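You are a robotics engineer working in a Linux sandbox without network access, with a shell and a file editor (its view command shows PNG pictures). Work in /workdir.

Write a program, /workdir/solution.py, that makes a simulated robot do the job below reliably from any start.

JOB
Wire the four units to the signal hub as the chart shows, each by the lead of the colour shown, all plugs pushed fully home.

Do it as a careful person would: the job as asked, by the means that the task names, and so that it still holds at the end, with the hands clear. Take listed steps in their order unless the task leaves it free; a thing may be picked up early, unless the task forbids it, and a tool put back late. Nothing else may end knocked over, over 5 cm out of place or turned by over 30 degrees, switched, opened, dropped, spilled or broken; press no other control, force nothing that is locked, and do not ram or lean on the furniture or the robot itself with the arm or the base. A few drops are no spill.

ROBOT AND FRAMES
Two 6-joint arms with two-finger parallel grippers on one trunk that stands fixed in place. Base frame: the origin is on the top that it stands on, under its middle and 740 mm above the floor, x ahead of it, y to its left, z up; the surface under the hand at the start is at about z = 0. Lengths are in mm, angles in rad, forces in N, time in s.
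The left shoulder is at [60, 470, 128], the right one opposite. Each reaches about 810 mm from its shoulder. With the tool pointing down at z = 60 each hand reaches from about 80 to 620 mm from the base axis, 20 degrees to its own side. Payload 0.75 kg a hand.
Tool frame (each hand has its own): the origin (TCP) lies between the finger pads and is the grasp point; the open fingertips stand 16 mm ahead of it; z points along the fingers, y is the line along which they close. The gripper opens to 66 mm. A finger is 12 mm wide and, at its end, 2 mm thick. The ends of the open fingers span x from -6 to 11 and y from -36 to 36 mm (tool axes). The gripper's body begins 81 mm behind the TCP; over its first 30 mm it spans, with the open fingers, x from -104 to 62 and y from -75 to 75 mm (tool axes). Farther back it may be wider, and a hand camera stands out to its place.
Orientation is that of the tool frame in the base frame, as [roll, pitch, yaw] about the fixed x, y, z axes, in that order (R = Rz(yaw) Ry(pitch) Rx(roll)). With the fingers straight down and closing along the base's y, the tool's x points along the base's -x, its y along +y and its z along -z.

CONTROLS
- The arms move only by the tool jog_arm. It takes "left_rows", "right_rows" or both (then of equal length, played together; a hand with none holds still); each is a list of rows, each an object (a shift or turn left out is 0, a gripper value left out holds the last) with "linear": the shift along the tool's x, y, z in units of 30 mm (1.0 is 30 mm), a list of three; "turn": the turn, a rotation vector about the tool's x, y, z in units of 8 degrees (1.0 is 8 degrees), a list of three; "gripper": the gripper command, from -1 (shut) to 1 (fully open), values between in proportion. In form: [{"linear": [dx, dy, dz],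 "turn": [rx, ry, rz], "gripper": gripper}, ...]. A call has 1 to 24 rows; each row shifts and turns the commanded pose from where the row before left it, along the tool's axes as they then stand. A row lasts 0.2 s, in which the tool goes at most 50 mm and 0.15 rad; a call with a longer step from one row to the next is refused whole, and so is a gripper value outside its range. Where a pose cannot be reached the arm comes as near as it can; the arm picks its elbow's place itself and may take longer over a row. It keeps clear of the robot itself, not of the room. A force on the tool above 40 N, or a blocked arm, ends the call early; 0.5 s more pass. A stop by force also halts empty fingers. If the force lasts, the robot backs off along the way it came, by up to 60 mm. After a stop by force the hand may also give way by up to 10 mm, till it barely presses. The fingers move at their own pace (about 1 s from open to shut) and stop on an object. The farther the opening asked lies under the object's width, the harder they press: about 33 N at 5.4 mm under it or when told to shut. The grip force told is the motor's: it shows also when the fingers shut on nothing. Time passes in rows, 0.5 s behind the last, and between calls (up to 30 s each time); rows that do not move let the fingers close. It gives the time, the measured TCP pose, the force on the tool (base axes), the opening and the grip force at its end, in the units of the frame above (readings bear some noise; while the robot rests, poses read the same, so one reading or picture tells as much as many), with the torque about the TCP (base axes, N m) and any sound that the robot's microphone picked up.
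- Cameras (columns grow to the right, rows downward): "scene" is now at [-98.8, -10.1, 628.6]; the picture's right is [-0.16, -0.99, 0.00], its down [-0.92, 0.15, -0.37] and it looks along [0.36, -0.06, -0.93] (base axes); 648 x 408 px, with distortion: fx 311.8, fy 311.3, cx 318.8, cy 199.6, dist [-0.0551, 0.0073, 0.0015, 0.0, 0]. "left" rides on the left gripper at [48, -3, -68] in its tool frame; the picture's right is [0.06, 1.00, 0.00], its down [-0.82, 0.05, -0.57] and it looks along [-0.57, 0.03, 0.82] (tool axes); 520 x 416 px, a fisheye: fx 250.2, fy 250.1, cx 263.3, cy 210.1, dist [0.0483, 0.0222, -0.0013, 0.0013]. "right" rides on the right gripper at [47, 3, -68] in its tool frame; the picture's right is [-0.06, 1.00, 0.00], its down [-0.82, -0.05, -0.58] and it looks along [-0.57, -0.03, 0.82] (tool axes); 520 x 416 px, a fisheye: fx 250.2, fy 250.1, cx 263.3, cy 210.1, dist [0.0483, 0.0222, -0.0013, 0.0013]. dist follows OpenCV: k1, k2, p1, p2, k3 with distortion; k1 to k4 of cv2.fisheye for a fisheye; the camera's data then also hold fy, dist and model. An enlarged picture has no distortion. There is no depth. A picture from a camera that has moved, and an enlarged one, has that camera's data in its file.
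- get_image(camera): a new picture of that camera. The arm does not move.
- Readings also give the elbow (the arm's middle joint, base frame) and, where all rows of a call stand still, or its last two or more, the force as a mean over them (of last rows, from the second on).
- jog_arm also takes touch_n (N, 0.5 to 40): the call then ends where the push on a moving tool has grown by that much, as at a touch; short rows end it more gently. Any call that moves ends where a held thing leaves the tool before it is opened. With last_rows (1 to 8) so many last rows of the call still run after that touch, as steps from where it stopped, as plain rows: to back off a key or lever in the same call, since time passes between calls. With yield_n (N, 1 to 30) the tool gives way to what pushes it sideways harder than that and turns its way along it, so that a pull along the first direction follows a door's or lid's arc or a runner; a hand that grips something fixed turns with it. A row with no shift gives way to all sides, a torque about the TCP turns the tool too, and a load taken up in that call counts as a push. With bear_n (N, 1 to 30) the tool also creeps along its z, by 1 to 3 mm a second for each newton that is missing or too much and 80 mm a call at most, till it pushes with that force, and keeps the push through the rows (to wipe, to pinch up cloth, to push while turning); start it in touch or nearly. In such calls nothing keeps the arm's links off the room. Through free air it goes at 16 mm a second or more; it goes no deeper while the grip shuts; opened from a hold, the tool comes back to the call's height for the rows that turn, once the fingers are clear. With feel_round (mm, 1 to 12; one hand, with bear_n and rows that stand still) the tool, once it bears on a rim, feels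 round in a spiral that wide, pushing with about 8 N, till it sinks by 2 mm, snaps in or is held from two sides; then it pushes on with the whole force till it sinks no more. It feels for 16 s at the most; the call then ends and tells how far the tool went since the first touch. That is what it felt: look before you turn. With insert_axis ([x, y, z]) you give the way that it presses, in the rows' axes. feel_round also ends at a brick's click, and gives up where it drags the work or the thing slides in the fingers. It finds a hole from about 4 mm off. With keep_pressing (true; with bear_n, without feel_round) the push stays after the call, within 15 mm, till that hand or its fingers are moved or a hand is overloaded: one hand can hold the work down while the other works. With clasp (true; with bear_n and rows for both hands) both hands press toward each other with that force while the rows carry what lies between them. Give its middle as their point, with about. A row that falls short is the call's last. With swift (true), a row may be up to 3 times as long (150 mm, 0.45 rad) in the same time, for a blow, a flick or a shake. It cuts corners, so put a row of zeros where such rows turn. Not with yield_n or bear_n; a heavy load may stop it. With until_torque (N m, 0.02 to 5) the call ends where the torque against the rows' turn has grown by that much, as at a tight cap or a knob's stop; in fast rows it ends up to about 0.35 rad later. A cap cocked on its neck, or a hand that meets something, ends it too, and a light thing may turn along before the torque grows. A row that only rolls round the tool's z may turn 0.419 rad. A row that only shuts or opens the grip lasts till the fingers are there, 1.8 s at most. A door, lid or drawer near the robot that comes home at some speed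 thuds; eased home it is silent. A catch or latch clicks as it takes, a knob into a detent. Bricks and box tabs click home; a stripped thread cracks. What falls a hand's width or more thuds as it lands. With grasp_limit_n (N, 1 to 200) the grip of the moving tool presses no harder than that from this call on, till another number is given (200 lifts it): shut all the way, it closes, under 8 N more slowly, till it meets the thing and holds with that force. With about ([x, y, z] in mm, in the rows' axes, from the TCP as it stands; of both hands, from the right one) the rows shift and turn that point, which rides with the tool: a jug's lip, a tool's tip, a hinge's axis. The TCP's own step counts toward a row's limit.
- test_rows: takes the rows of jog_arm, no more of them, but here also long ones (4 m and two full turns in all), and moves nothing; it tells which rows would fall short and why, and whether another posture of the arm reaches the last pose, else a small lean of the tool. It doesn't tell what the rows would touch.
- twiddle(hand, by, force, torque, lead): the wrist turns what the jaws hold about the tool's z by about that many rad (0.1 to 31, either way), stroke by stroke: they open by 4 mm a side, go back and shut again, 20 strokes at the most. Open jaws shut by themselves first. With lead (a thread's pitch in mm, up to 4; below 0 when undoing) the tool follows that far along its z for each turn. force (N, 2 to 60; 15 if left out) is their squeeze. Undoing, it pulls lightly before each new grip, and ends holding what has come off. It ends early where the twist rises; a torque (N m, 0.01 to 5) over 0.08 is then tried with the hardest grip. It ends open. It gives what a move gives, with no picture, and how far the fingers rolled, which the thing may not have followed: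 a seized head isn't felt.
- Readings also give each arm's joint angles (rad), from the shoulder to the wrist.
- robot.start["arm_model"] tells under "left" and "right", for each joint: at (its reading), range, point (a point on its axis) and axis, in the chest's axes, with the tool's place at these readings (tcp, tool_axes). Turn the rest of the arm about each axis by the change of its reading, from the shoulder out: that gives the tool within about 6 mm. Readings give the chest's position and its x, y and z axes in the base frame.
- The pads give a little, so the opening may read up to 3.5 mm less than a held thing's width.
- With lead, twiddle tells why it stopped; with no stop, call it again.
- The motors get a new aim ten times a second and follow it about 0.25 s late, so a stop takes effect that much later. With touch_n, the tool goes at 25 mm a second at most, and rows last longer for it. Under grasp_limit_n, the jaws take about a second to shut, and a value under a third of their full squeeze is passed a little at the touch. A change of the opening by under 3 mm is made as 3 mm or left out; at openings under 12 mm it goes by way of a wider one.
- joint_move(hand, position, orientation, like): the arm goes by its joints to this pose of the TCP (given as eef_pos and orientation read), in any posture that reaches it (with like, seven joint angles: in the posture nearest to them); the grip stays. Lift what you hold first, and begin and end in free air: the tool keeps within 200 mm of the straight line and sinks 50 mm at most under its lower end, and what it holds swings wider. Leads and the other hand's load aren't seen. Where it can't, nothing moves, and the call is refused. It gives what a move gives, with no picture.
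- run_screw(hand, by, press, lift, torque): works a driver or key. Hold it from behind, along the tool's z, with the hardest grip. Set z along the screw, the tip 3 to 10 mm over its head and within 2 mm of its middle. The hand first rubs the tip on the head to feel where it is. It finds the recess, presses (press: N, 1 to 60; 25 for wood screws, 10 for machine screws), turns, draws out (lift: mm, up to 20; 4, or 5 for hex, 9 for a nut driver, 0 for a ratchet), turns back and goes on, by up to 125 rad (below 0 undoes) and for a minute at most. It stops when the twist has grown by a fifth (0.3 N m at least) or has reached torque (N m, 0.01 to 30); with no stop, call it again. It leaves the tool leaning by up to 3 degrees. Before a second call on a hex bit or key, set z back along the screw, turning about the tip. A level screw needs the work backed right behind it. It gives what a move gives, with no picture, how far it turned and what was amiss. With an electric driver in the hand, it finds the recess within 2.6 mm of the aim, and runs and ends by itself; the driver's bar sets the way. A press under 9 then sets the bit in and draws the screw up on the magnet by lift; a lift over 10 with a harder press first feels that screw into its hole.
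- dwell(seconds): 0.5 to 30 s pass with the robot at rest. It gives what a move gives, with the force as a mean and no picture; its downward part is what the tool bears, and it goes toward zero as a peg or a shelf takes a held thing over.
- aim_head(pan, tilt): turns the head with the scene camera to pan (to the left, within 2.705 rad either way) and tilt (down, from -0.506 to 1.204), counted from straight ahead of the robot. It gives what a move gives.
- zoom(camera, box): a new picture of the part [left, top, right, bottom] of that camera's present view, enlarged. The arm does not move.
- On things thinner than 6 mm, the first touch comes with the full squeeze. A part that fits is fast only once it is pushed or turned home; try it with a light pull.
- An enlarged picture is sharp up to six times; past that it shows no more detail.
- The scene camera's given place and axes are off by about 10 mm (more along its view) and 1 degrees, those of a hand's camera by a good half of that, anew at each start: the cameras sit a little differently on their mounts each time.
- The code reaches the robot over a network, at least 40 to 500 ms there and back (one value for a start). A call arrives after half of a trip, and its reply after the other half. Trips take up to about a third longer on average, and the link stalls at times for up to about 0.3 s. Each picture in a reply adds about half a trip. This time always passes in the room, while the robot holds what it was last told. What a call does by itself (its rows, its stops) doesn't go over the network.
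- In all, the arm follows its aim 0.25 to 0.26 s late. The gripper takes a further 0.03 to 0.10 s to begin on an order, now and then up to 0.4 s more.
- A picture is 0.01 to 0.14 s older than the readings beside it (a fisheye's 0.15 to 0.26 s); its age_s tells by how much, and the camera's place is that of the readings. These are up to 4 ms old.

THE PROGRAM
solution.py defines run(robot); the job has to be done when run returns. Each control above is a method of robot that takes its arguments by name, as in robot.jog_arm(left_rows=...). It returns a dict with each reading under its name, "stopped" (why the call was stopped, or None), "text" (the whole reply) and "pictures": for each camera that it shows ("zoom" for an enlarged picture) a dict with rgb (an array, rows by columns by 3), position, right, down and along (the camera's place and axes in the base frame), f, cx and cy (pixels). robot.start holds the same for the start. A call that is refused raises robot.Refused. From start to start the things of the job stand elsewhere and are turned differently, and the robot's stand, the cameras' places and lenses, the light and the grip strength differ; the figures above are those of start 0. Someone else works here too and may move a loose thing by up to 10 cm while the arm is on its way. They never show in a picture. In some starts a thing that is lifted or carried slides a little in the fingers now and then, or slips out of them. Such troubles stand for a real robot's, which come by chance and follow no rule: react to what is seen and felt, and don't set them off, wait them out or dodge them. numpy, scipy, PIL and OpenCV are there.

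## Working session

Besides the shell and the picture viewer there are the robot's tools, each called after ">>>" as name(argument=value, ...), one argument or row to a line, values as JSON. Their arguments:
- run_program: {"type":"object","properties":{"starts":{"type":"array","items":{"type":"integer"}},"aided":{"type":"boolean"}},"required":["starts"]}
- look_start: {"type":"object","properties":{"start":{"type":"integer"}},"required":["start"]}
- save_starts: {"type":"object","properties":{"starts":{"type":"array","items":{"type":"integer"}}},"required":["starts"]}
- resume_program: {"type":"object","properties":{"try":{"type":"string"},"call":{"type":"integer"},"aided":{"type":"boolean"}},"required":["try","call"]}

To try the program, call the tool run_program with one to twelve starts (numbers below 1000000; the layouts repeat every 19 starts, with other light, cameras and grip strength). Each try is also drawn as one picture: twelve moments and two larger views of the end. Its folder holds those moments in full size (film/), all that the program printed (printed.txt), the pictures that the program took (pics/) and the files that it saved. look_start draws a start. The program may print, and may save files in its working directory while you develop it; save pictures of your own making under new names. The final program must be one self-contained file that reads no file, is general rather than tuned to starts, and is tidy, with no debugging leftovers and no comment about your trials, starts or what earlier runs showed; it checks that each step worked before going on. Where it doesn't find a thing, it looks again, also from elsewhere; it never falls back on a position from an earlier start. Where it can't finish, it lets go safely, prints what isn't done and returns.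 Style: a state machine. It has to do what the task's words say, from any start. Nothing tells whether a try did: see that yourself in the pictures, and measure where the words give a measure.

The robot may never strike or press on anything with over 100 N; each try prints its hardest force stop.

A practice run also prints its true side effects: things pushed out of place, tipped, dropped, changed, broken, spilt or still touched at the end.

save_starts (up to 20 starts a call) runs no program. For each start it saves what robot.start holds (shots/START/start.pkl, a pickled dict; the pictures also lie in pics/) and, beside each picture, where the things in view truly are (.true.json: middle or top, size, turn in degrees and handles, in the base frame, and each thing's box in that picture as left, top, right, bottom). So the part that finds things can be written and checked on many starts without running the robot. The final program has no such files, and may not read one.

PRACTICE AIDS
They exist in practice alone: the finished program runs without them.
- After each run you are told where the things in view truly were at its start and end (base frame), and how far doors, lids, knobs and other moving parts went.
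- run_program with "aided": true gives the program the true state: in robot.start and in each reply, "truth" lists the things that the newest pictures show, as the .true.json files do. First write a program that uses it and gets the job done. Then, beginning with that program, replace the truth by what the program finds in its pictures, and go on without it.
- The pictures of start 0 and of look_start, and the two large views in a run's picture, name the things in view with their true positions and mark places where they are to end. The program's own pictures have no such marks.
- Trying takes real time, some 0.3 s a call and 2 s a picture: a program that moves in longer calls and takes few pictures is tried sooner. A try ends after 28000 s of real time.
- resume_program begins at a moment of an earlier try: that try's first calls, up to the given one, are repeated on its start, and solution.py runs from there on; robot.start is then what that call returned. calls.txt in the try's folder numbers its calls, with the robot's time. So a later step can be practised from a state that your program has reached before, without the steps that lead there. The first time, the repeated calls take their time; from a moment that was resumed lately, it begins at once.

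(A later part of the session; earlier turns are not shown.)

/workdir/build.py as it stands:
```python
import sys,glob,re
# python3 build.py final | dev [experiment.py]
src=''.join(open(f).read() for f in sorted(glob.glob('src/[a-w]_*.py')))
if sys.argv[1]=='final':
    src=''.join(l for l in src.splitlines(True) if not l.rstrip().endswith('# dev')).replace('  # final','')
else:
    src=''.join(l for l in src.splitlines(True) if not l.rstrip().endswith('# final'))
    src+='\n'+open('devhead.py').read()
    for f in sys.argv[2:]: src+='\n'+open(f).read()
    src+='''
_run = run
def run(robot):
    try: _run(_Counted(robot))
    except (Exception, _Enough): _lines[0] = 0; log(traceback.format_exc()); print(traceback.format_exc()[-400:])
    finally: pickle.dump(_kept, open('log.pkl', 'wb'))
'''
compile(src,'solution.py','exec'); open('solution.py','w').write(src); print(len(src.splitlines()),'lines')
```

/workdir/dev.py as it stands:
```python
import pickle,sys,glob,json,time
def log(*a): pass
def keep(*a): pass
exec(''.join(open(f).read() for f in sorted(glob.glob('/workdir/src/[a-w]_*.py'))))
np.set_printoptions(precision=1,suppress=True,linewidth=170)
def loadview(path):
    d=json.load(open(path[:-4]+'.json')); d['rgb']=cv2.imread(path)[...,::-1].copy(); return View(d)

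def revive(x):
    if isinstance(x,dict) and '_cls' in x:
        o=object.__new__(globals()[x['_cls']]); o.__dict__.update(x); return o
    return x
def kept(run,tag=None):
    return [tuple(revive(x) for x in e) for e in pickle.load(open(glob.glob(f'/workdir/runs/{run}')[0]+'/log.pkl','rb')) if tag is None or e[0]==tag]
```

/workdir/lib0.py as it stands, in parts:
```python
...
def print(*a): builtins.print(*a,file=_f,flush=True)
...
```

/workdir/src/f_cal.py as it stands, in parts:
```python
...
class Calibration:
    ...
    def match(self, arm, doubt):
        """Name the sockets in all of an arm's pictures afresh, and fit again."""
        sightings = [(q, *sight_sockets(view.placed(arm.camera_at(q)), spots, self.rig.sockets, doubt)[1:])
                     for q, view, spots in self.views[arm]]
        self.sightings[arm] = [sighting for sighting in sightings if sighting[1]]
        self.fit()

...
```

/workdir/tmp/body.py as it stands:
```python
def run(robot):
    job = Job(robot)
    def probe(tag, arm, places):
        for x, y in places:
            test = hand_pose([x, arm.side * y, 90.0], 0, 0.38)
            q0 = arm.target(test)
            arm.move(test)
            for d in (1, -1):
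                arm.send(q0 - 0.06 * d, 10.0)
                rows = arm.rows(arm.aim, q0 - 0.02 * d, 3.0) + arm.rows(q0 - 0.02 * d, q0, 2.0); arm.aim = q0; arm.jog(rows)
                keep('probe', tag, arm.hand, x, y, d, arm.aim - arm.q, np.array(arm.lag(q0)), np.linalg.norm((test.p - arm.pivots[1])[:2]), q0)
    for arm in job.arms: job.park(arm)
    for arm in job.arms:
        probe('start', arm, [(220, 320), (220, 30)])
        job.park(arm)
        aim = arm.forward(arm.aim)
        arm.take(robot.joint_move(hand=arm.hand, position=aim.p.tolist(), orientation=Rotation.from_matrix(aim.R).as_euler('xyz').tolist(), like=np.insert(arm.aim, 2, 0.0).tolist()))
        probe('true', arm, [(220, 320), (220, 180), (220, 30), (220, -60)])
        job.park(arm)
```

```bash
cd /workdir; cp -r src src_bak5; python3 summ.py 033
```

```text
start38 All plugs are home. 
    | Rblu>6 e0 snap 17 | Lblu>0(12,-13,-30,0) e2 snap 17 | Lgre>N | Rgre>7 e0 snap 14 | Lgre>2(22,0,0,-7) e4 snap 17 | Lred>5 e0 snap 14 | Lred>3 e0 snap 23 | Ryel>N(22,0,0,-12) | Lyel>4 e0 snap 14 | Lyel>N(24,0,0,-55) <621:40N> <<621:fingers are 15.2 mm apart and >> | Lyel>N(24,0,0,-55) | Lyel>1 e2 snap 17
start40 All plugs are home. 
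    | Rblu>6 e0 snap 14 | Rblu>N <173:None ['heard: thud']> | Lblu>0(22,-13,-15,0) e0 snap 17 | Lgre>N | Rgre>7 e0 snap 14 | Rgre>N(22,13,30,11) | Lgre>2 e4 snap 20 | Lyel>4(12,-13,0,-7) <<436:a cable rides on plug>> | Ryel>N(24,0,0,-55) | Lyel>4 e0 snap 14 | Lyel>1 e0 snap 14 | Lred>5 e2 snap 17 | Rred>3(22,0,-15,0) <<668:a cable rides on plug>> | Lred>N(24,0,0,-55) | Rred>3 e1 snap 17
start41 All plugs are home. 
    | Rblu>6 e0 snap 14 | Lblu>0(22,-13,-15,0) e0 snap 14 | Lgre>N | Rgre>7 e0 snap 14 | Lgre>2 e0 snap 20 | Lred>5 e1 snap 14 | Lred>N | Rred>3 e0 snap 17 | Ryel>N(22,0,0,-12) | Lyel>4 e0 snap 17 | Lyel>N(24,0,0,-55) | Lyel>1 e0 snap 17
start45 All plugs are home. 
    | Rblu>6 e0 snap 14 | Rblu>N | Lblu>0 e0 snap 14 | Lgre>N | Rgre>7 e0 snap 20 | Lgre>2 e0 snap 17 | Ryel>N | Lyel>4 e0 snap 18 | Ryel>1(22,0,0,-7) <<494:yellow plug points other w>> | Lyel>1 e1 snap 17 | Lred>5(32,0,0,0) <589:40N> <<590:fingers are 0.0 mm apart and d>> | Lred>5(32,0,0,-12) <<616:a cable rides on plug>> | Lred>N(24,0,0,-55) | Lred>5 e1 snap 17 | Lred>3 e0 snap 20
start48 All plugs are home. 
    | Rblu>6 e0 snap 17 | Rblu>N | Lblu>0 e0 snap 17 | Lgre>N | Rgre>7 e0 snap 17 | Lgre>2(22,0,0,-7) <<365:held plug cannot be made out>> | Lgre>2 <<418:a cable rides on plug>> | Lgre>N(24,0,0,-55) | Rgre>2 e4 snap 23 | Lred>5 e0 snap 14 | Lred>N | Rred>3 <<627:a cable rides on plug>> | Lred>N(24,0,0,-55) | Rred>3 e0 snap 17 | Lyel>4(12,0,0,0) e1 snap 14 | Lyel>1 e4 snap 17
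start52 All plugs are home. 
    | Rgre>7(12,-13,-30,0) e2 snap 17 | Rgre>2 e2 snap 17 | Rblu>6 e0 26 | PRESS <375:40N> 25 | PRESS 24 14 | Rblu>6 <<469:a cable rides on plug>> | SWEEP6 | Rgre>N(24,0,0,-55) | Rblu>N(24,0,0,-55) | Rblu>6 e0 snap 17 | Lblu>0 e1 snap 17 | Lred>5 e2 snap 14 | Rred>3(22,13,15,0) e1 snap 17 | Lyel>4(22,-13,0,0) e0 snap 17 | Lyel>N(24,0,0,-55) | Lyel>1 <<877:yellow plug does not show wher>> | Ryel>1 <<888:yellow plug does not show wher>> | Lyel>N(24,0,0,-55) <903:40N> <<904:left arm was held up on its wa>> <<906:left arm was held up on its wa>> | Lyel>1 <<929:fingers are 15.6 mm apart and >> | Lyel>N(-8,0,0,-55) <947:stopped in row 4 (left hand): the held thing left the tool; the > <<948:left arm was held up on its wa>> | Lyel>1 <<959:yellow plug points other w>> | Lyel>N(24,0,0,-55) <<971:fingers are 0.0 mm apart and d>> | Lyel>1 <<995:fingers are 16.0 mm apart and >> <<998:left arm was held u
start53 All plugs are home. 
    | Rblu>6 e0 snap 14 | Rblu>N(22,-13,0,0) | Lblu>0 e0 snap 17 | Lgre>N | Rgre>7 e0 snap 14 | Lgre>2 e0 snap 20 | Lred>5(22,0,0,-12) e0 snap 14 | Lred>N | Rred>3 e0 snap 17 | Lyel>4(22,13,30,0) e0 snap 14 | Lyel>1 e1 snap 17
start54 All plugs are home. 
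    | Rblu>6 e1 snap 17 | Rblu>N | Lblu>0 e0 snap 14 | Lgre>N(12,0,0,0) | Rgre>7(22,0,0,-7) e1 snap 14 | Rgre>N(12,13,30,11) <351:40N> | Lgre>2 e0 snap 17 | Lred>5 e0 snap 17 | Lred>3 e0 snap 20 | Lyel>4(22,0,15,0) <<580:a cable rides on plug>> | Lyel>N(24,0,0,-55) <606:40N> <<607:left arm was held up on its wa>> | Lyel>4(22,0,0,-7) e0 snap 14 | Lyel>N(24,0,0,-55) | Lyel>1 e0 snap 17
start55 All plugs are home. 
    | Rblu>6 e0 snap 14 | Rblu>N(22,-13,-15,0) | Lblu>0 e1 snap 17 | Lgre>N | Rgre>7 e1 snap 14 | Lgre>2(22,0,0,-7) e1 snap 20 | Lyel>4(12,-13,-15,0) e2 snap 14 | Lyel>1 e0 snap 17 | Lred>5(22,0,-30,0) e0 snap 14 | Rred>3(22,-13,0,0) e0 snap 17
start56 All plugs are home. 
    | Rblu>6 e0 snap 17 | Rblu>N | Lblu>0 e0 snap 14 | Lgre>N | Rgre>7 e0 snap 17 | Rgre>2 e0 snap 17 | Ryel>N <<397:fingers are 19.9 mm apart and >> | Ryel>N(22,0,0,-12) | Lyel>4 e0 snap 14 | Lyel>N(24,-8,0,-55) | Lyel>1 e1 snap 14 | Lred>5 e0 snap 14 | Rred>3 <<675:held plug cannot be made out>> | Rred>3(22,0,0,-7) e1 snap 14
```

View /workdir/runs/033_start52/film.png

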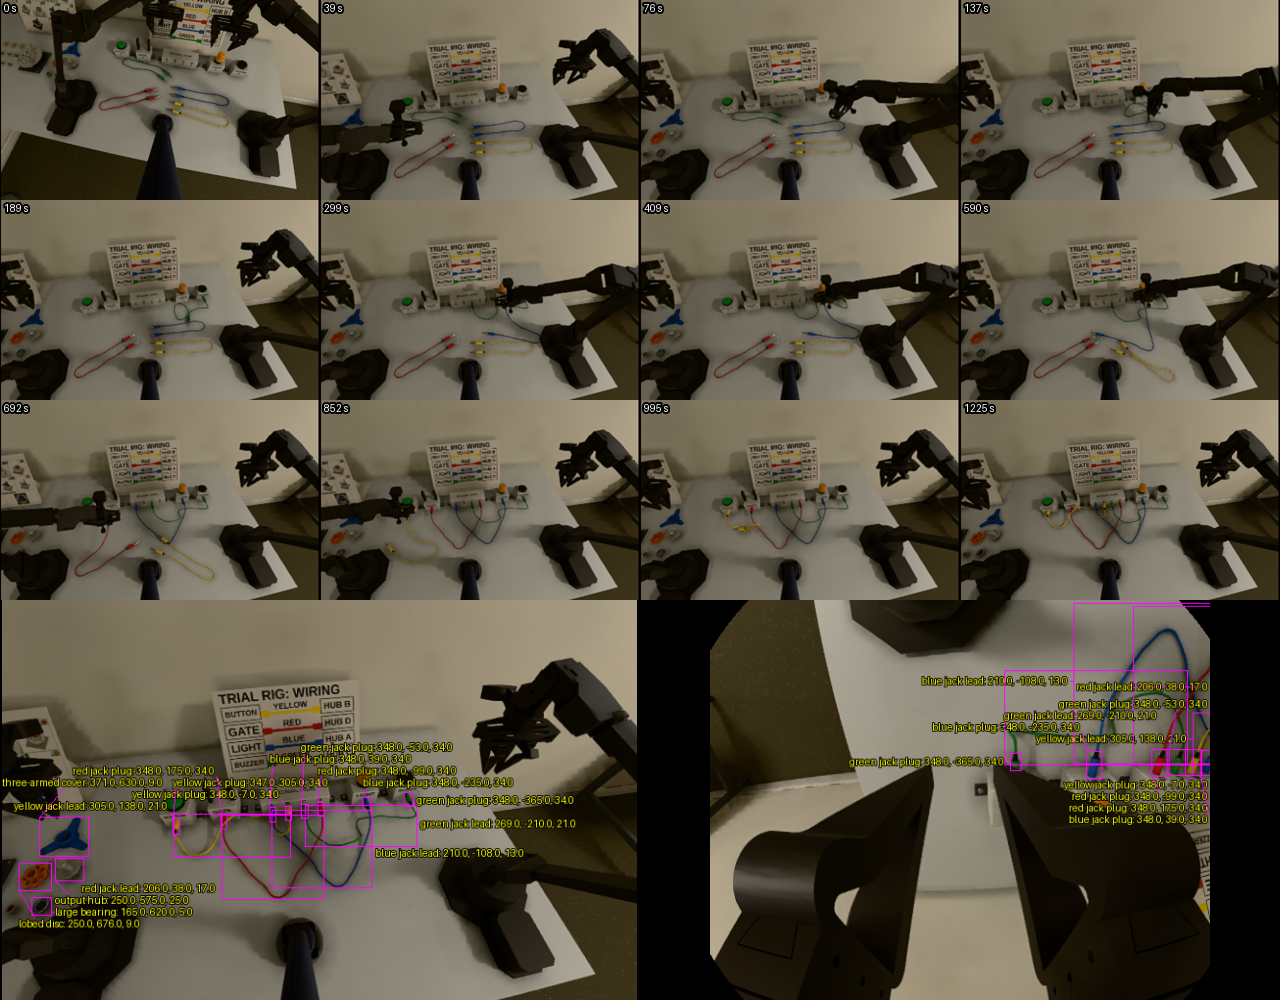

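```bash
cd /workdir; awk -F'[][]' '$2>=300 && $2<=440' runs/033_start52/out.txt | grep -v "\] fit\|option\|plugs \|\] socket " | cut -c1-170 | head -120
```

```text
[300] held [ 0.   0.  11.8] [-42.6  -0.1  29.2] 22.17
[302] settle 1 [1.2 1.4 0.6]
[303] step 3.0 F0.0 -19.6 [1.4 0.9] [-2.3 -1.4  2.5]
[304] step 3.0 F0.0 -17.0 [ 0.1 -1.1] [-3.2 -5.5  1.4]
[305] step 1.5 F0.0 -15.6 [-0.5 -1.1] [-4.8 -6.3  0.4]
[307] held [ 0.1 -0.  11.7] [-42.4  -0.3  29.3] 22.38
[308] step 3.0 F0.0 -13.0 [-0.6 -0.3] [-4.8 -6.5 -0.2]
[309] step 3.0 F0.0 -10.2 [0.2 0.9] [-5.1 -6.5 -1.8]
[310] step 2.2 F0.0 -9.1 [-0.9  0.2] [-4.4 -5.8  0. ]
[311] step 1.5 F0.0 -7.8 [-0.7 -0.8] [-5.1 -4.9  1.1]
[313] held [ 0.1 -0.  11.7] [-42.5  -0.2  29.1] 22.3
[314] step 2.0 F0.0 -5.8 [ 0.5 -0.3] [-4.6 -4.7  0.8]
[315] step 2.0 F0.0 -4.4 [-0.3 -0.1] [-5.7 -5.8  1. ]
[316] step 2.0 F0.0 -3.1 [-0.  -0.2] [-6.5 -5.7  1.6]
[317] step 2.0 F0.0 -2.0 [ 0.2 -0.1] [-5.9 -5.   1.3]
[318] step 1.5 F0.0 -1.7 [0.3 0. ] [-5.  -5.4  1.1]
[319] step 1.5 F0.0 0.1 [0.6 0.2] [-5.  -6.5 -0.4]
[320] step 1.8 F0.0 0.8 [-0.  -0.5] [-4.9 -6.2  0.3]
[321] step 1.8 F0.0 2.1 [ 0.2 -0.4] [-5.  -6.2  0.1]
[322] step 1.8 F0.0 3.9 [0.1 0.2] [-4.2 -4.4  1.4]
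[323] step 1.8 F0.0 5.2 [0.1 0.2] [-4.3 -3.8  1.7]
[324] step 1.8 F0.0 6.5 [-0.2 -0.1] [-4.1 -3.6  2.1]
[325] step 1.8 F0.0 6.6 [-0.1 -0.4] [-5.3 -6.2  1.2]
[326] step 1.8 F0.5 8.0 [-0.2 -0.3] [-5.4 -6.8 -0.1]
[328] held [ 0.2 -0.  11.6] [-42.4  -0.3  29.1] 22.44
[328] BIAS right blue 6 [-0.  -0.1 -0. ] [57.3 -0.1  0. ] 8.08
[329] step 2.0 F2.0 10.4 [-0.2  0.1] [-6.9 -6.9  0.4]
[330] step 2.0 F2.0 11.8 [ 0.1 -0.1] [-8.5 -7.   0.9]
[331] step 2.0 F5.0 13.1 [0.4 0.1] [-11.5  -7.5  -0.4]
[332] step 2.0 F8.0 16.2 [0.3 0.2] [-9.1 -3.4 -2.3]
[333] step 2.0 F8.0 19.0 [-0.1  0.2] [-11.7  -4.5  -2.2]
[334] step 2.0 F8.0 20.2 [0.2 0.3] [-15.8  -8.3   0.2]
[335] step 2.0 F11.0 21.4 [0.6 0.4] [-19.9  -8.2   1.2]
[336] step 2.0 F14.0 24.0 [0.4 0.5] [-17.   -4.7  -2.6]
[337] step 2.0 F14.0 26.9 [0.5 0.3] [-17.   -4.9  -1.9]
[338] step 2.0 F14.0 28.5 [0.4 0.4] [-22.9  -8.2   0.2]
[339] step 2.0 F14.0 28.5 [0.7 0.4] [-25.4  -9.6   2.1]
[340] step 2.0 F17.0 28.7 [0.9 0.1] [-29.8 -10.6   4.2]
[341] step 2.0 F19.1 28.7 [ 1.1 -0. ] [-27.4  -4.6   7.5]
[342] step 2.0 F22.1 30.2 [1.6 0.1] [-31.1  -6.7   0.5]
[343] step 2.0 F24.3 31.4 [1.5 0.9] [-33.9  -7.6  -4.8]
[344] step 2.0 F24.3 32.0 [1.3 1. ] [-34.2  -7.6   0.7]
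[345] step 2.0 F24.3 32.5 [1.1 0.4] [-31.6  -4.1   3.8]
[346] step 2.0 F26.0 34.3 [1.2 0.8] [-34.8  -8.8  -1.6]
[347] step 2.0 F26.0 36.4 [1.3 0.9] [-35.9  -8.2  -1.9]
[348] step 2.0 F26.0 37.7 [1.5 1.2] [-36.   -9.   -2.5]
[349] STATE withdraw
[354] STATE choose
[356] ROUND 4 home [2, 7] {2: 32.5, 6: 30.0, 7: 29.333333333333332}
[356] STATE press
[360] lying [ 346.4 -232.3   33.6] 1.05 -0.82 moved [-0.9 -0.3 -0.4]
[361] settle 1 [0.4 0.2 0.3]
[362] settle 1 [0.5 0.8 0.1]
[363] boot 7.2
[364] step 2.0 F2.0 28.9 [ 0.1 -0.7] [-10.2  -6.7   2.8]
[365] step 2.0 F5.0 29.0 [ 0.5 -0.8] [-12.8  -7.3   0.5]
[366] step 2.0 F8.0 28.9 [ 1.  -0.8] [-17.6  -7.5   1.1]
[367] step 2.0 F11.0 29.0 [ 1.5 -0.8] [-20.2  -4.7   3.3]
[368] step 2.0 F14.0 28.9 [ 1.6 -1. ] [-21.1  -3.8   3.8]
[369] step 2.0 F17.0 29.1 [ 1.5 -1. ] [-25.7  -5.5  -0.4]
[370] step 2.0 F20.0 29.3 [ 1.7 -0.8] [-25.5  -1.2   2.1]
[371] step 2.0 F23.0 30.2 [ 2.5 -0.6] [-31.5  -4.    2.7]
[372] step 2.0 F25.1 30.5 [ 2.5 -0.5] [-36.1  -4.9  -0.4]
[373] step 2.0 F25.1 30.5 [ 2.5 -0.4] [-34.1  -4.6   1.5]
[374] step 2.0 F25.1 30.6 [ 2.5 -0.5] [-33.5  -4.5   3.7]
[375]    REPLY stopped in row 2 (right hand): the force on the tool passed its limit at 40 N (the readings are from after the stop); the commanded pose is now the measure
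[375] step 2.0 F25.1 29.6 [ 1.1 -0.6] [-3.9 -4.  -0.7]
[376] STATE withdraw
[381] STATE choose
[383] ROUND 5 home [2, 7] {2: 32.5, 6: 29.5, 7: 29.333333333333332}
[383] STATE press
[387] lying [ 345.7 -232.5   33.3] 1.33 -0.49 moved [-1.1 -0.5 -0.7]
[388] settle 1 [ 0.9 -0.   0.3]
[391] settle 3 [ 0.2 -1.1  0.7]
[392] boot 6.8
[393] step 2.0 F2.0 28.4 [ 0.6 -0.3] [-10.1  -7.    1.1]
[394] step 2.0 F5.0 28.4 [ 1.  -0.7] [-14.2  -6.    1. ]
[395] step 2.0 F8.0 28.3 [ 1.5 -1.3] [-18.3  -7.7   2.4]
[396] step 2.0 F11.0 28.3 [ 1.9 -1.4] [-17.4  -2.1   3.7]
[397] step 2.0 F14.0 29.4 [ 1.4 -1. ] [-18.8  -4.5   1.2]
[398] step 2.0 F17.0 29.6 [ 1.6 -0.8] [-26.4  -5.5   0.4]
[399] step 2.0 F20.0 29.7 [ 2.1 -0.6] [-26.3  -1.8   4.4]
[400] step 2.0 F23.0 30.8 [ 2.2 -0.3] [-32.3  -7.3   0.3]
[401] step 2.0 F23.9 30.9 [ 2.3 -0.3] [-34.2  -5.6  -2. ]
[402] step 2.0 F23.9 31.0 [ 2.2 -0.2] [-34.3  -6.6  -0.3]
[403] step 2.0 F23.9 31.2 [ 2. -1.] [-33.9  -5.4   5.4]
[404] step 2.0 F23.9 31.1 [ 2.2 -1.1] [-38.7  -9.3   3.3]
[405] step 2.0 F23.9 31.2 [ 2.3 -1.1] [-35.6  -5.4   2.5]
[406] step 2.0 F23.9 31.2 [ 2.3 -1. ] [-38.2 -10.2  -0.1]
[407] step 2.0 F23.9 31.3 [ 2.2 -0.9] [-33.3  -4.9   3.3]
[408] step 2.0 F24.1 31.3 [ 2.4 -1. ] [-35.1  -6.1   0.7]
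[409] step 2.0 F24.1 31.3 [ 2.4 -1. ] [-33.7  -4.3  -1.4]
[410] STATE withdraw
[415] STATE choose
[417] ROUND 6 home [2, 7] {2: 32.5, 6: 29.5, 7: 29.333333333333332}
[417] STATE unplug
[421] lying [ 345.7 -232.4   33.2] 1.18 -0.43 moved [-1.  -0.4 -0.8]
[422] settle 1 [ 1.4 -0.2 -0.8]
[423] settle 1 [ 0.9  0.3 -0.3]
[424] boot 13.7
[425] step 2.0 F2.0 -28.1 [-0.1  0.1] [ 8.   6.6 -4.5]
[426] step 2.0 F5.0 -27.9 [-0.3  0.2] [ 8.8  2.5 -4.7]
[427] step 2.0 F8.0 -26.8 [-0.4  0.3] [14.3  4.9 -4. ]
[428] step 2.0 F11.0 -25.7 [-0.8  0.4] [14.8  3.6 -2. ]
[429] step 2.0 F14.0 -19.2 [0.  1.4] [13.   2.1  0.6]
[430] step 2.0 F14.0 -6.6 [1.2 4.4] [7.9 2.4 0.1]
[431] step 2.0 F14.0 11.4 [8.2 5. ] [ 5.9  7.4 -0.3]
[432] STATE put_away
[433] STATE lay_down
[436] held [-5.3 -0.1 10.9] [-49.9  -0.9  22.4] 14.5
[437] settle 1 [-0.2  2.5  1.5]
[438] settle 1 [-0.1 -0.9 -0.7]
[438] STATE withdraw
```

```bash
cd /workdir; for p in "38 606 624" "45 575 592" "54 340 354" "54 592 609" "52 890 908"; do set -- $p; echo "== $1"; awk -F'[][]' -v a=$2 -v b=$3 '$2>=a && $2<=b' runs/033_start$1/out.txt | grep -v "\] fit\|option\|plugs \|\] socket \|ROUND\|SWEEP" | cut -c1-210; done; cat raw.py | head -30
```

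```text
== 38
[610] STATE choose
[612] TASK left Plug(colour='yellow', centre=array([-43.8,  69.6,   3.3]), axis=array([-0.9, -0.5,  0. ])) Grasp(tilt=24.0, roll=0.0, skew=0.0, ahead=-55.0) None Plug(colour='yellow', centre=array([170.5,  94.4
[612] STATE pick
[616] settle 1 [-0.   0.5 -1.3]
[620] settle 4 [-0.1 -0.2  1.2]
[621]    REPLY stopped in row 1 (left hand): the force on the tool passed its limit at 40 N (the readings are from after the stop); the commanded pose is now the measured one ['stopped in row 1 (left hand): the
[621] grip 15.2 True
[621] SETBACK the fingers are 15.2 mm apart and do not hold what they should
[621] STATE recover
[621] STATE withdraw
== 45
[578] lying [80.2 23.4  8.9] 171.52 -1.64 moved [-4.3 -1.1  1.4]
[579] settle 1 [-0.1  0.5 -1.1]
[581] lying [79.9 23.6  8.7] 171.67 -1.3 moved [-0.3  0.1 -0.2]
[586] settle 5 [-0.1  0.1  2.7]
[589]    REPLY stopped in row 1 (left hand): the force on the tool passed its limit at 44 N (the readings are from after the stop); the commanded pose is now the measured one ['stopped in row 1 (left hand): the
[589] settle 2 [-0.7 -5.4 12.5]
[590] grip 0.0 False
[590] SETBACK the fingers are 0.0 mm apart and do not hold what they should
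[590] STATE recover
[590] STATE withdraw
== 54
[343] lying [ 327.6 -346.2    7.9] -35.53 -4.68 moved [-2.9  1.8  0.4]
[344] settle 1 [ 0.2 -1.2 -0.6]
[346] lying [ 327.3 -346.     7.9] -35.83 -4.31 moved [-0.3  0.2  0. ]
[347] settle 1 [1.  0.1 1.3]
[351]    REPLY stopped in row 1 (right hand): the force on the tool passed its limit at 40 N (the readings are from after the stop); the commanded pose is now the measured one ['stopped in row 1 (right hand): t
[351] settle 3 [0.  0.  1.9]
[352] grip 13.8 False
== 54
[593] TASK left Plug(colour='yellow', centre=array([115.9, -11.2,   3.3]), axis=array([-1. , -0.2,  0. ])) Grasp(tilt=24.0, roll=0.0, skew=0.0, ahead=-55.0) None Plug(colour='yellow', centre=array([161. , 234. 
[593] STATE pick
[600] settle 4 [-0.5 -0.6 -0.4]
[601] settle 1 [-0.1 -0.8  0.6]
[602] grip 3.5 True
[604] STATE lay_down
[606]    REPLY stopped in row 6 (left hand): the force on the tool passed its limit at 40 N (the readings are from after the stop); the commanded pose is now the measured one ['stopped in row 6 (left hand): the
[607] SETBACK the left arm was held up on its way
[607] STATE recover
[607] STATE put_back
== 52
[893] STATE choose
[895] TASK left Plug(colour='yellow', centre=array([217.2, 150.5,   3.3]), axis=array([-0.2, -1. ,  0. ])) Grasp(tilt=24.0, roll=0.0, skew=0.0, ahead=-55.0) None Plug(colour='yellow', centre=array([269.3,  91.8
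[895] STATE pick
[898] settle 1 [-0.9  1.3 -0.2]
[899] settle 1 [ 0.8 -0.4  0.2]
[900] grip 0.8 True
[902] STATE lay_down
[903]    REPLY stopped in row 16 (left hand): the force on the tool passed its limit at 40 N (the readings are from after the stop); the commanded pose is now the measured one ['stopped in row 16 (left hand): t
[904] SETBACK the left arm was held up on its way
[904] STATE recover
[904] STATE put_back
[906] SETBACK the left arm was held up on its way
[906] STATE recover
[906] STATE set_down
[908] settle 2 [-1.7 -1.4  0.1]
# python3 raw.py run tag calls... -> raw kept pictures
exec(open('/workdir/dev.py').read())
calls=[int(a) for a in sys.argv[3:]]; ims=[]
for e in kept(sys.argv[1]):
    if e[0] in sys.argv[2].split(',') and e[1] in calls:
        im=cv2.resize(np.clip(e[2].rgb*1.5,0,255).astype(np.uint8),(320,320),interpolation=cv2.INTER_AREA); cv2.putText(im,f'{e[0]} {e[1]}',(5,18),0,0.6,(255,0,255),1); ims.append(im)
while len(ims)>4 and len(ims)%4: ims.append(0*ims[0])
cv2.imwrite('/workdir/tmp/m.png',np.vstack([np.hstack(ims[i:i+4]) for i in range(0,len(ims),4)])[...,::-1])
```

```bash
cd /workdir; cat src/c_rig.py; python3 build.py final; awk 'length>120{print FILENAME": "FNR": "length}' solution.py; python3 -m pyflakes solution.py 2>&1 | head
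```

```text
# ---------------------------------------------------------------- seeing the rig and the chart

def disc(radius):
    size = 2 * max(int(round(radius)), 1) + 1
    return cv2.getStructuringElement(cv2.MORPH_ELLIPSE, (size, size))


def smooth(rgb, sigma=0.8):
    return cv2.GaussianBlur(rgb.astype(np.float32), (0, 0), sigma)


def darkness(rgb, reach):
    """How much darker than its surroundings each pixel is (0 to 1), for marks up to `reach` pixels wide."""
    value = smooth(rgb, 0.7).max(2)
    size = int(reach) | 1
    ground = cv2.morphologyEx(cv2.GaussianBlur(value, (0, 0), 1.0), cv2.MORPH_CLOSE, np.ones((size, size)))
    return np.clip(1.0 - value / np.maximum(ground, 1.0), 0.0, 1.0)


def colour_mask(rgb, colour):
    hsv = cv2.cvtColor(smooth(rgb), cv2.COLOR_RGB2HSV)
    off = np.abs((hsv[..., 0] - HUES[colour] + 180) % 360 - 180)
    return (off < (22 if colour in ("red", "yellow") else 38)) & (hsv[..., 1] > 0.5) & (hsv[..., 1] * hsv[..., 2] > 16)


def balanced(rgb):
    """The picture without its colour cast: its pale parts are made one standard grey."""
    colours = smooth(rgb)
    few = colours[::4, ::4].reshape(-1, 3)
    pale = few[(np.ptp(few, axis=1) < 0.4 * few.max(1)) & (few.min(1) > 0.5 * np.percentile(few.min(1), 95))]
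    white = np.median(pale, axis=0) if len(pale) else np.ones(3, np.float32)
    return colours * (130.0 / white)


def tint(colours, colour):
    """How much of one lead's colour each pixel has."""
    red, green, blue = np.moveaxis(colours, -1, 0)
    if colour == "yellow":
        return np.minimum(np.minimum(red, green) - blue, 3 * np.minimum(1.2 * red - green, green - 0.5 * red))
    own, others = {"red": (red, (1.5 * green - 0.5 * blue, blue)), "green": (green, (red, blue)),
                   "blue": (blue, (red, 0.5 * (red + green)))}[colour]
    return own - np.maximum(*others)


def vividness(colours, wanted):
    """How purely each pixel has one of some leads' colours (0 to 1). Yellow counts less, as shadows are yellowish."""
    tints = [tint(colours, colour) * (0.65 if colour == "yellow" else 1.0) for colour in wanted]
    return np.max(tints, axis=0) / (colours.max(-1) + 30.0)


def dark_spots(rgb, smallest, largest):
    """Solid dark ovals on a pale ground, as (pixel, long diameter, short diameter)."""
    dark = darkness(rgb, 1.6 * largest + 3)
    colours = smooth(rgb)
    count, labels, stats, _ = cv2.connectedComponentsWithStats((dark > 0.42).astype(np.uint8))
    spots = []
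    for i in range(1, count):
        x, y, w, h, area = stats[i]
        if area < 6 or max(w, h) > 1.3 * largest or min(x, y) < 3:
            continue
        if x + w > rgb.shape[1] - 3 or y + h > rgb.shape[0] - 3:
            continue
        window = np.s_[y - 3:y + h + 3, x - 3:x + w + 3]
        blob = (labels[window] == i).astype(np.uint8)
        moments = cv2.moments(blob, True)
        spread = np.array([[moments["mu20"], moments["mu11"]], [moments["mu11"], moments["mu02"]]]) / area
        short, long = 4 * np.sqrt(np.linalg.eigvalsh(spread) + 1 / 12)
        fill = area / (np.pi * short * long / 4)
        rim = colours[window][(cv2.dilate(blob, disc(3)) > 0) & (cv2.dilate(blob, disc(1)) == 0)]
        tint = np.percentile(np.ptp(rim, axis=1) / (rim.max(1) + 1), 90)
        if smallest <= long <= largest and short > 0.3 * long and fill > 0.93 and tint < 0.42:
            near = cv2.dilate(blob, disc(1)) * np.clip(dark[window] - 0.15, 0, None)
            weighted = cv2.moments(near.astype(np.float32))
            pixel = np.array([weighted["m10"], weighted["m01"]]) / weighted["m00"] + [x - 3, y - 3]
            spots.append((pixel, long, short))
    return spots


def socket_candidates(view):
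    """Places of the socket-like spots in a picture taken from above."""
    level = [0.0, 0.0, SOCKET_HEIGHT]
    size = 2 * SOCKET_RADIUS * view.scale(view.on_plane(view.size / 2, level)[0])
    found = []
    for pixel, long, _ in dark_spots(view.rgb, 0.6 * size, 1.7 * size):
        place = view.on_plane(pixel, level)[0]
        if 0.75 < long / view.scale(place) / (2 * SOCKET_RADIUS) < 1.4:
            found.append(place)
    return found


def pick_sockets(candidates):
    """The hub's four sockets and the four units' in line with them, each from left to right, or None."""
    spots = []
    for place in candidates:
        if all(np.linalg.norm(place - other) > 4 for other in spots):
            spots.append(place)
    spots = np.array(sorted(spots, key=lambda s: -s[1])).reshape(-1, 3)
    for first, last in itertools.combinations(spots, 2):
        if abs(np.linalg.norm(last - first) / (3 * HUB_PITCH) - 1) > 0.08:
            continue
        gaps = np.linalg.norm(spots[None] - np.linspace(first, last, 4)[:, None], axis=2)
        if gaps.min(1).max() > 2.5:
            continue
        along = unit(last - first)
        offset = spots - (first + last) / 2
        aside = np.abs(offset @ np.cross(along, UP))
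        in_line = (np.abs(offset @ along) > 2.5 * HUB_PITCH) & (aside < 25)
        if in_line.sum() >= 4:
            nearest = np.argsort(np.where(in_line, aside, np.inf))[:4]
            return spots[gaps.argmin(1)], spots[np.sort(nearest)]
    return None


def lettering(dark):
    """The ink of one line of print, cut to its bounds and brought to a standard size."""
    columns = np.flatnonzero((dark > 0.4).any(0))
    rows = np.flatnonzero((dark > 0.4).any(1))
    if len(columns) < 4 or len(rows) < 4:
        return None
    cut = dark[rows[0]:rows[-1] + 1, columns[0]:columns[-1] + 1]
    ink = cv2.GaussianBlur(cv2.resize(cut, (96, 24), interpolation=cv2.INTER_AREA), (0, 0), 1.0)
    return unit((ink - ink.mean()).ravel())


def socket_label(view, place, inward, half_width):
    """The print over a socket."""
    right = np.cross(inward, UP)
    step = 0.25
    shape = (int(21 / step), int(2 * half_width / step))
    image, _ = view.flatten(place - right * half_width + UP * 27, right * step, -UP * step, shape)
    dark = darkness(image, 6 / step)
    count, labels, stats, _ = cv2.connectedComponentsWithStats((dark > 0.4).astype(np.uint8))
    letters = [i for i in range(1, count) if stats[i, 3] * step > 4 and stats[i, 0] > 0 and stats[i, 1] > 0
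               and stats[i, 0] + stats[i, 2] < shape[1]]
    return lettering(dark * cv2.dilate(np.isin(labels, letters).astype(np.uint8), disc(2)))


def chart_lines(rgb, allowed=None):
    """For each colour the two ends (left, right) of the chart's line, in pixels, or None."""
    lines = {}
    for colour in HUES:
        mask = colour_mask(rgb, colour)
        if allowed is not None:
            mask &= allowed
        count, labels, stats, _ = cv2.connectedComponentsWithStats(mask.astype(np.uint8))
        bars = [i for i in range(1, count) if stats[i, 2] > max(3 * stats[i, 3], 25)]
        if not bars:
            return None
        rows, columns = np.nonzero(labels == max(bars, key=lambda i: stats[i, 2]))
        ends = np.array([columns.min(), columns.max()], float)
        lines[colour] = np.c_[ends, np.polyval(np.polyfit(columns, rows, 1), ends)]
    return lines


def chart_words(rgb):
    """For each colour the unit's name left of its line and the socket's letter right of it, or None."""
    lines = chart_lines(rgb)
    if lines is None:
        return None
    order = sorted(lines, key=lambda colour: lines[colour][:, 1].sum())
    length, pitch, room = 300, 110, 260
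    square = [[x, pitch * (row + 1)] for row in range(len(order)) for x in (room, room + length)]
    warp, _ = cv2.findHomography(np.vstack([lines[colour] for colour in order]), np.array(square, float))
    if warp is None:
        return None
    sheet = cv2.warpPerspective(rgb, warp, (length + 2 * room, pitch * 5), borderMode=cv2.BORDER_REPLICATE)
    dark = darkness(sheet, 25)
    _, labels, stats, middles = cv2.connectedComponentsWithStats((dark > 0.4).astype(np.uint8))
    glyph = (stats[:, 3] > 0.2 * pitch) & (stats[:, 3] < 0.6 * pitch) & (stats[:, 4] > 0.25 * stats[:, 2] * stats[:, 3])
    words = {}
    for row, colour in enumerate(order):
        level = glyph & (np.abs(middles[:, 1] - pitch * (row + 0.85)) < 0.3 * pitch)
        name = np.flatnonzero(level & (middles[:, 0] < room - 10) & (middles[:, 0] > 0.12 * room))
        port = np.flatnonzero(level & (middles[:, 0] > room + length + 10) & (middles[:, 0] < length + 1.88 * room))
        if len(name) == 0 or len(port) < 2:
            return None
        letter = [port[np.argmax(middles[port, 0])]]
        words[colour] = [lettering(dark * cv2.dilate(np.isin(labels, part).astype(np.uint8), disc(2)))
                         for part in (name, letter)]
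    return words


def match_print(wanted, offered):
    """For each wanted print the index of the offered one that reads the same, or None if that is in doubt."""
    if any(ink is None for ink in (*wanted, *offered)):
        return None
    likeness = np.array(wanted) @ np.array(offered).T
    rows, columns = linear_sum_assignment(-likeness)
    sure = likeness[rows, columns].min() > 0.45 and np.array_equal(likeness.argmax(1), columns)
    return list(columns) if sure else None

1798 lines
solution.py: 552: 122
solution.py: 601: 122
solution.py: 992: 121
solution.py: 1067: 121
solution.py: 1072: 122
solution.py: 1127: 142
solution.py: 1354: 121
solution.py: 1482: 123
solution.py: 1783: 121
python3.13: No module named pyflakes
```

```bash
cd /workdir; grep -l touch_n runs/*/solution.py | head; grep -rh -i "touch" runs/00*/printed.txt runs/00*/out.txt runs/01*/out.txt 2>/dev/null | cut -c1-400 | head -5; grep -h "passed its limit" runs/033_start45/out.txt | cut -c1-700; cat mkexp.py
```

```text
['the right tool went since the first touch: [10.0, -0.3, 0.4]', 'stopped in row 4 (right hand): it sank and bears again, or is held from two sides; the commanded pose is now the measured one']
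['the right tool went since the first touch: [5.2, 0.5, 2.5]']
['the right tool went since the first touch: [30.4, -3.7, 13.4]', 'stops so far: 1, the hardest at 40 N', 'stopped in row 4 (right hand): the force on the tool passed its limit at 40 N (the readings are from after the stop); the commanded pose is now the measured one']
['the right tool went since the first touch: [27.0, 4.2, -0.7]', 'stops so far: 1, the hardest at 40 N', 'stopped in row 4 (right hand): it sank and bears again, or is held from two sides; the commanded pose is now the measured one']
[589]    REPLY stopped in row 1 (left hand): the force on the tool passed its limit at 44 N (the readings are from after the stop); the commanded pose is now the measured one ['stopped in row 1 (left hand): the force on the tool passed its limit at 44 N (the readings are from after the stop); the commanded pose is now the measured one']
# python3 mkexp.py run call body.py -> solution.py that resumes with calibration and aims at that call
import sys,pickle,glob,subprocess
exec(open('dev.py').read())
run,call=sys.argv[1],int(sys.argv[2])
ks=pickle.load(open(glob.glob(f'runs/{run}')[0]+'/log.pkl','rb'))
st=[e for e in ks if e[0]=='state' and e[1]<=call][-1][2]
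for e in ks:
    if e[0]=='jog' and e[1]<=call: st['arms'][e[2]=='right']['aim']=e[3]
model=pickle.load(open('shots/%d/start.pkl'%(int(run.split('start')[1])%19),'rb'))
open('tmp/exp.py','w').write('import base64\nRESUME=pickle.loads(base64.b64decode(%r))\n'%__import__('base64').b64encode(pickle.dumps((call,st)))+(open(sys.argv[3]).read() if len(sys.argv)>3 else ''))
subprocess.run(['python3','build.py','dev','tmp/exp.py'])
```

```bash
cd /workdir; cat > tmp/d1.py <<'EOF'
import glob,re,sys,numpy as np
drops=[];firsts=[]
for d in sorted(sum([glob.glob(f'runs/{r}_start*') for r in sys.argv[1:]],[])):
    first={};worst={}
    for l in open(d+'/out.txt'):
        m=re.match(r'\[(\d+)\] ROUND \d+ home (\[.*?\]) (\{.*\})',l)
        if not m: continue
        home,dep=eval(m[2]),eval(m[3])
        for s in list(first):
            if s not in home: first.pop(s)
        for s in home:
            if dep.get(s) is None: print(d,m[1],s,'gone'); continue
            if s not in first: first[s]=dep[s]; firsts.append(dep[s])
            if first[s]-dep[s]>worst.get(s,(0,))[0]: worst[s]=(round(first[s]-dep[s],1),m[1])
    drops+=[worst.get(s,(0,))[0] for s in range(8)]
    for s,w in worst.items():
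        if w[0]>1.6: print(d,s,w)
print(np.histogram(drops,[0,0.3,0.8,1.3,1.8,2.3,3,5,30]),np.percentile(firsts,[0,1,5,50,95,100]))
EOF
python3 tmp/d1.py 027 032 033
```

```text
runs/027_start37 0 (2.0, '391')
(array([167,  41,  14,   1,   1,   0,   0,   0]), array([ 0. ,  0.3,  0.8,  1.3,  1.8,  2.3,  3. ,  5. , 30. ])) [27.5  27.53 28.   30.   32.5  33.  ]
```

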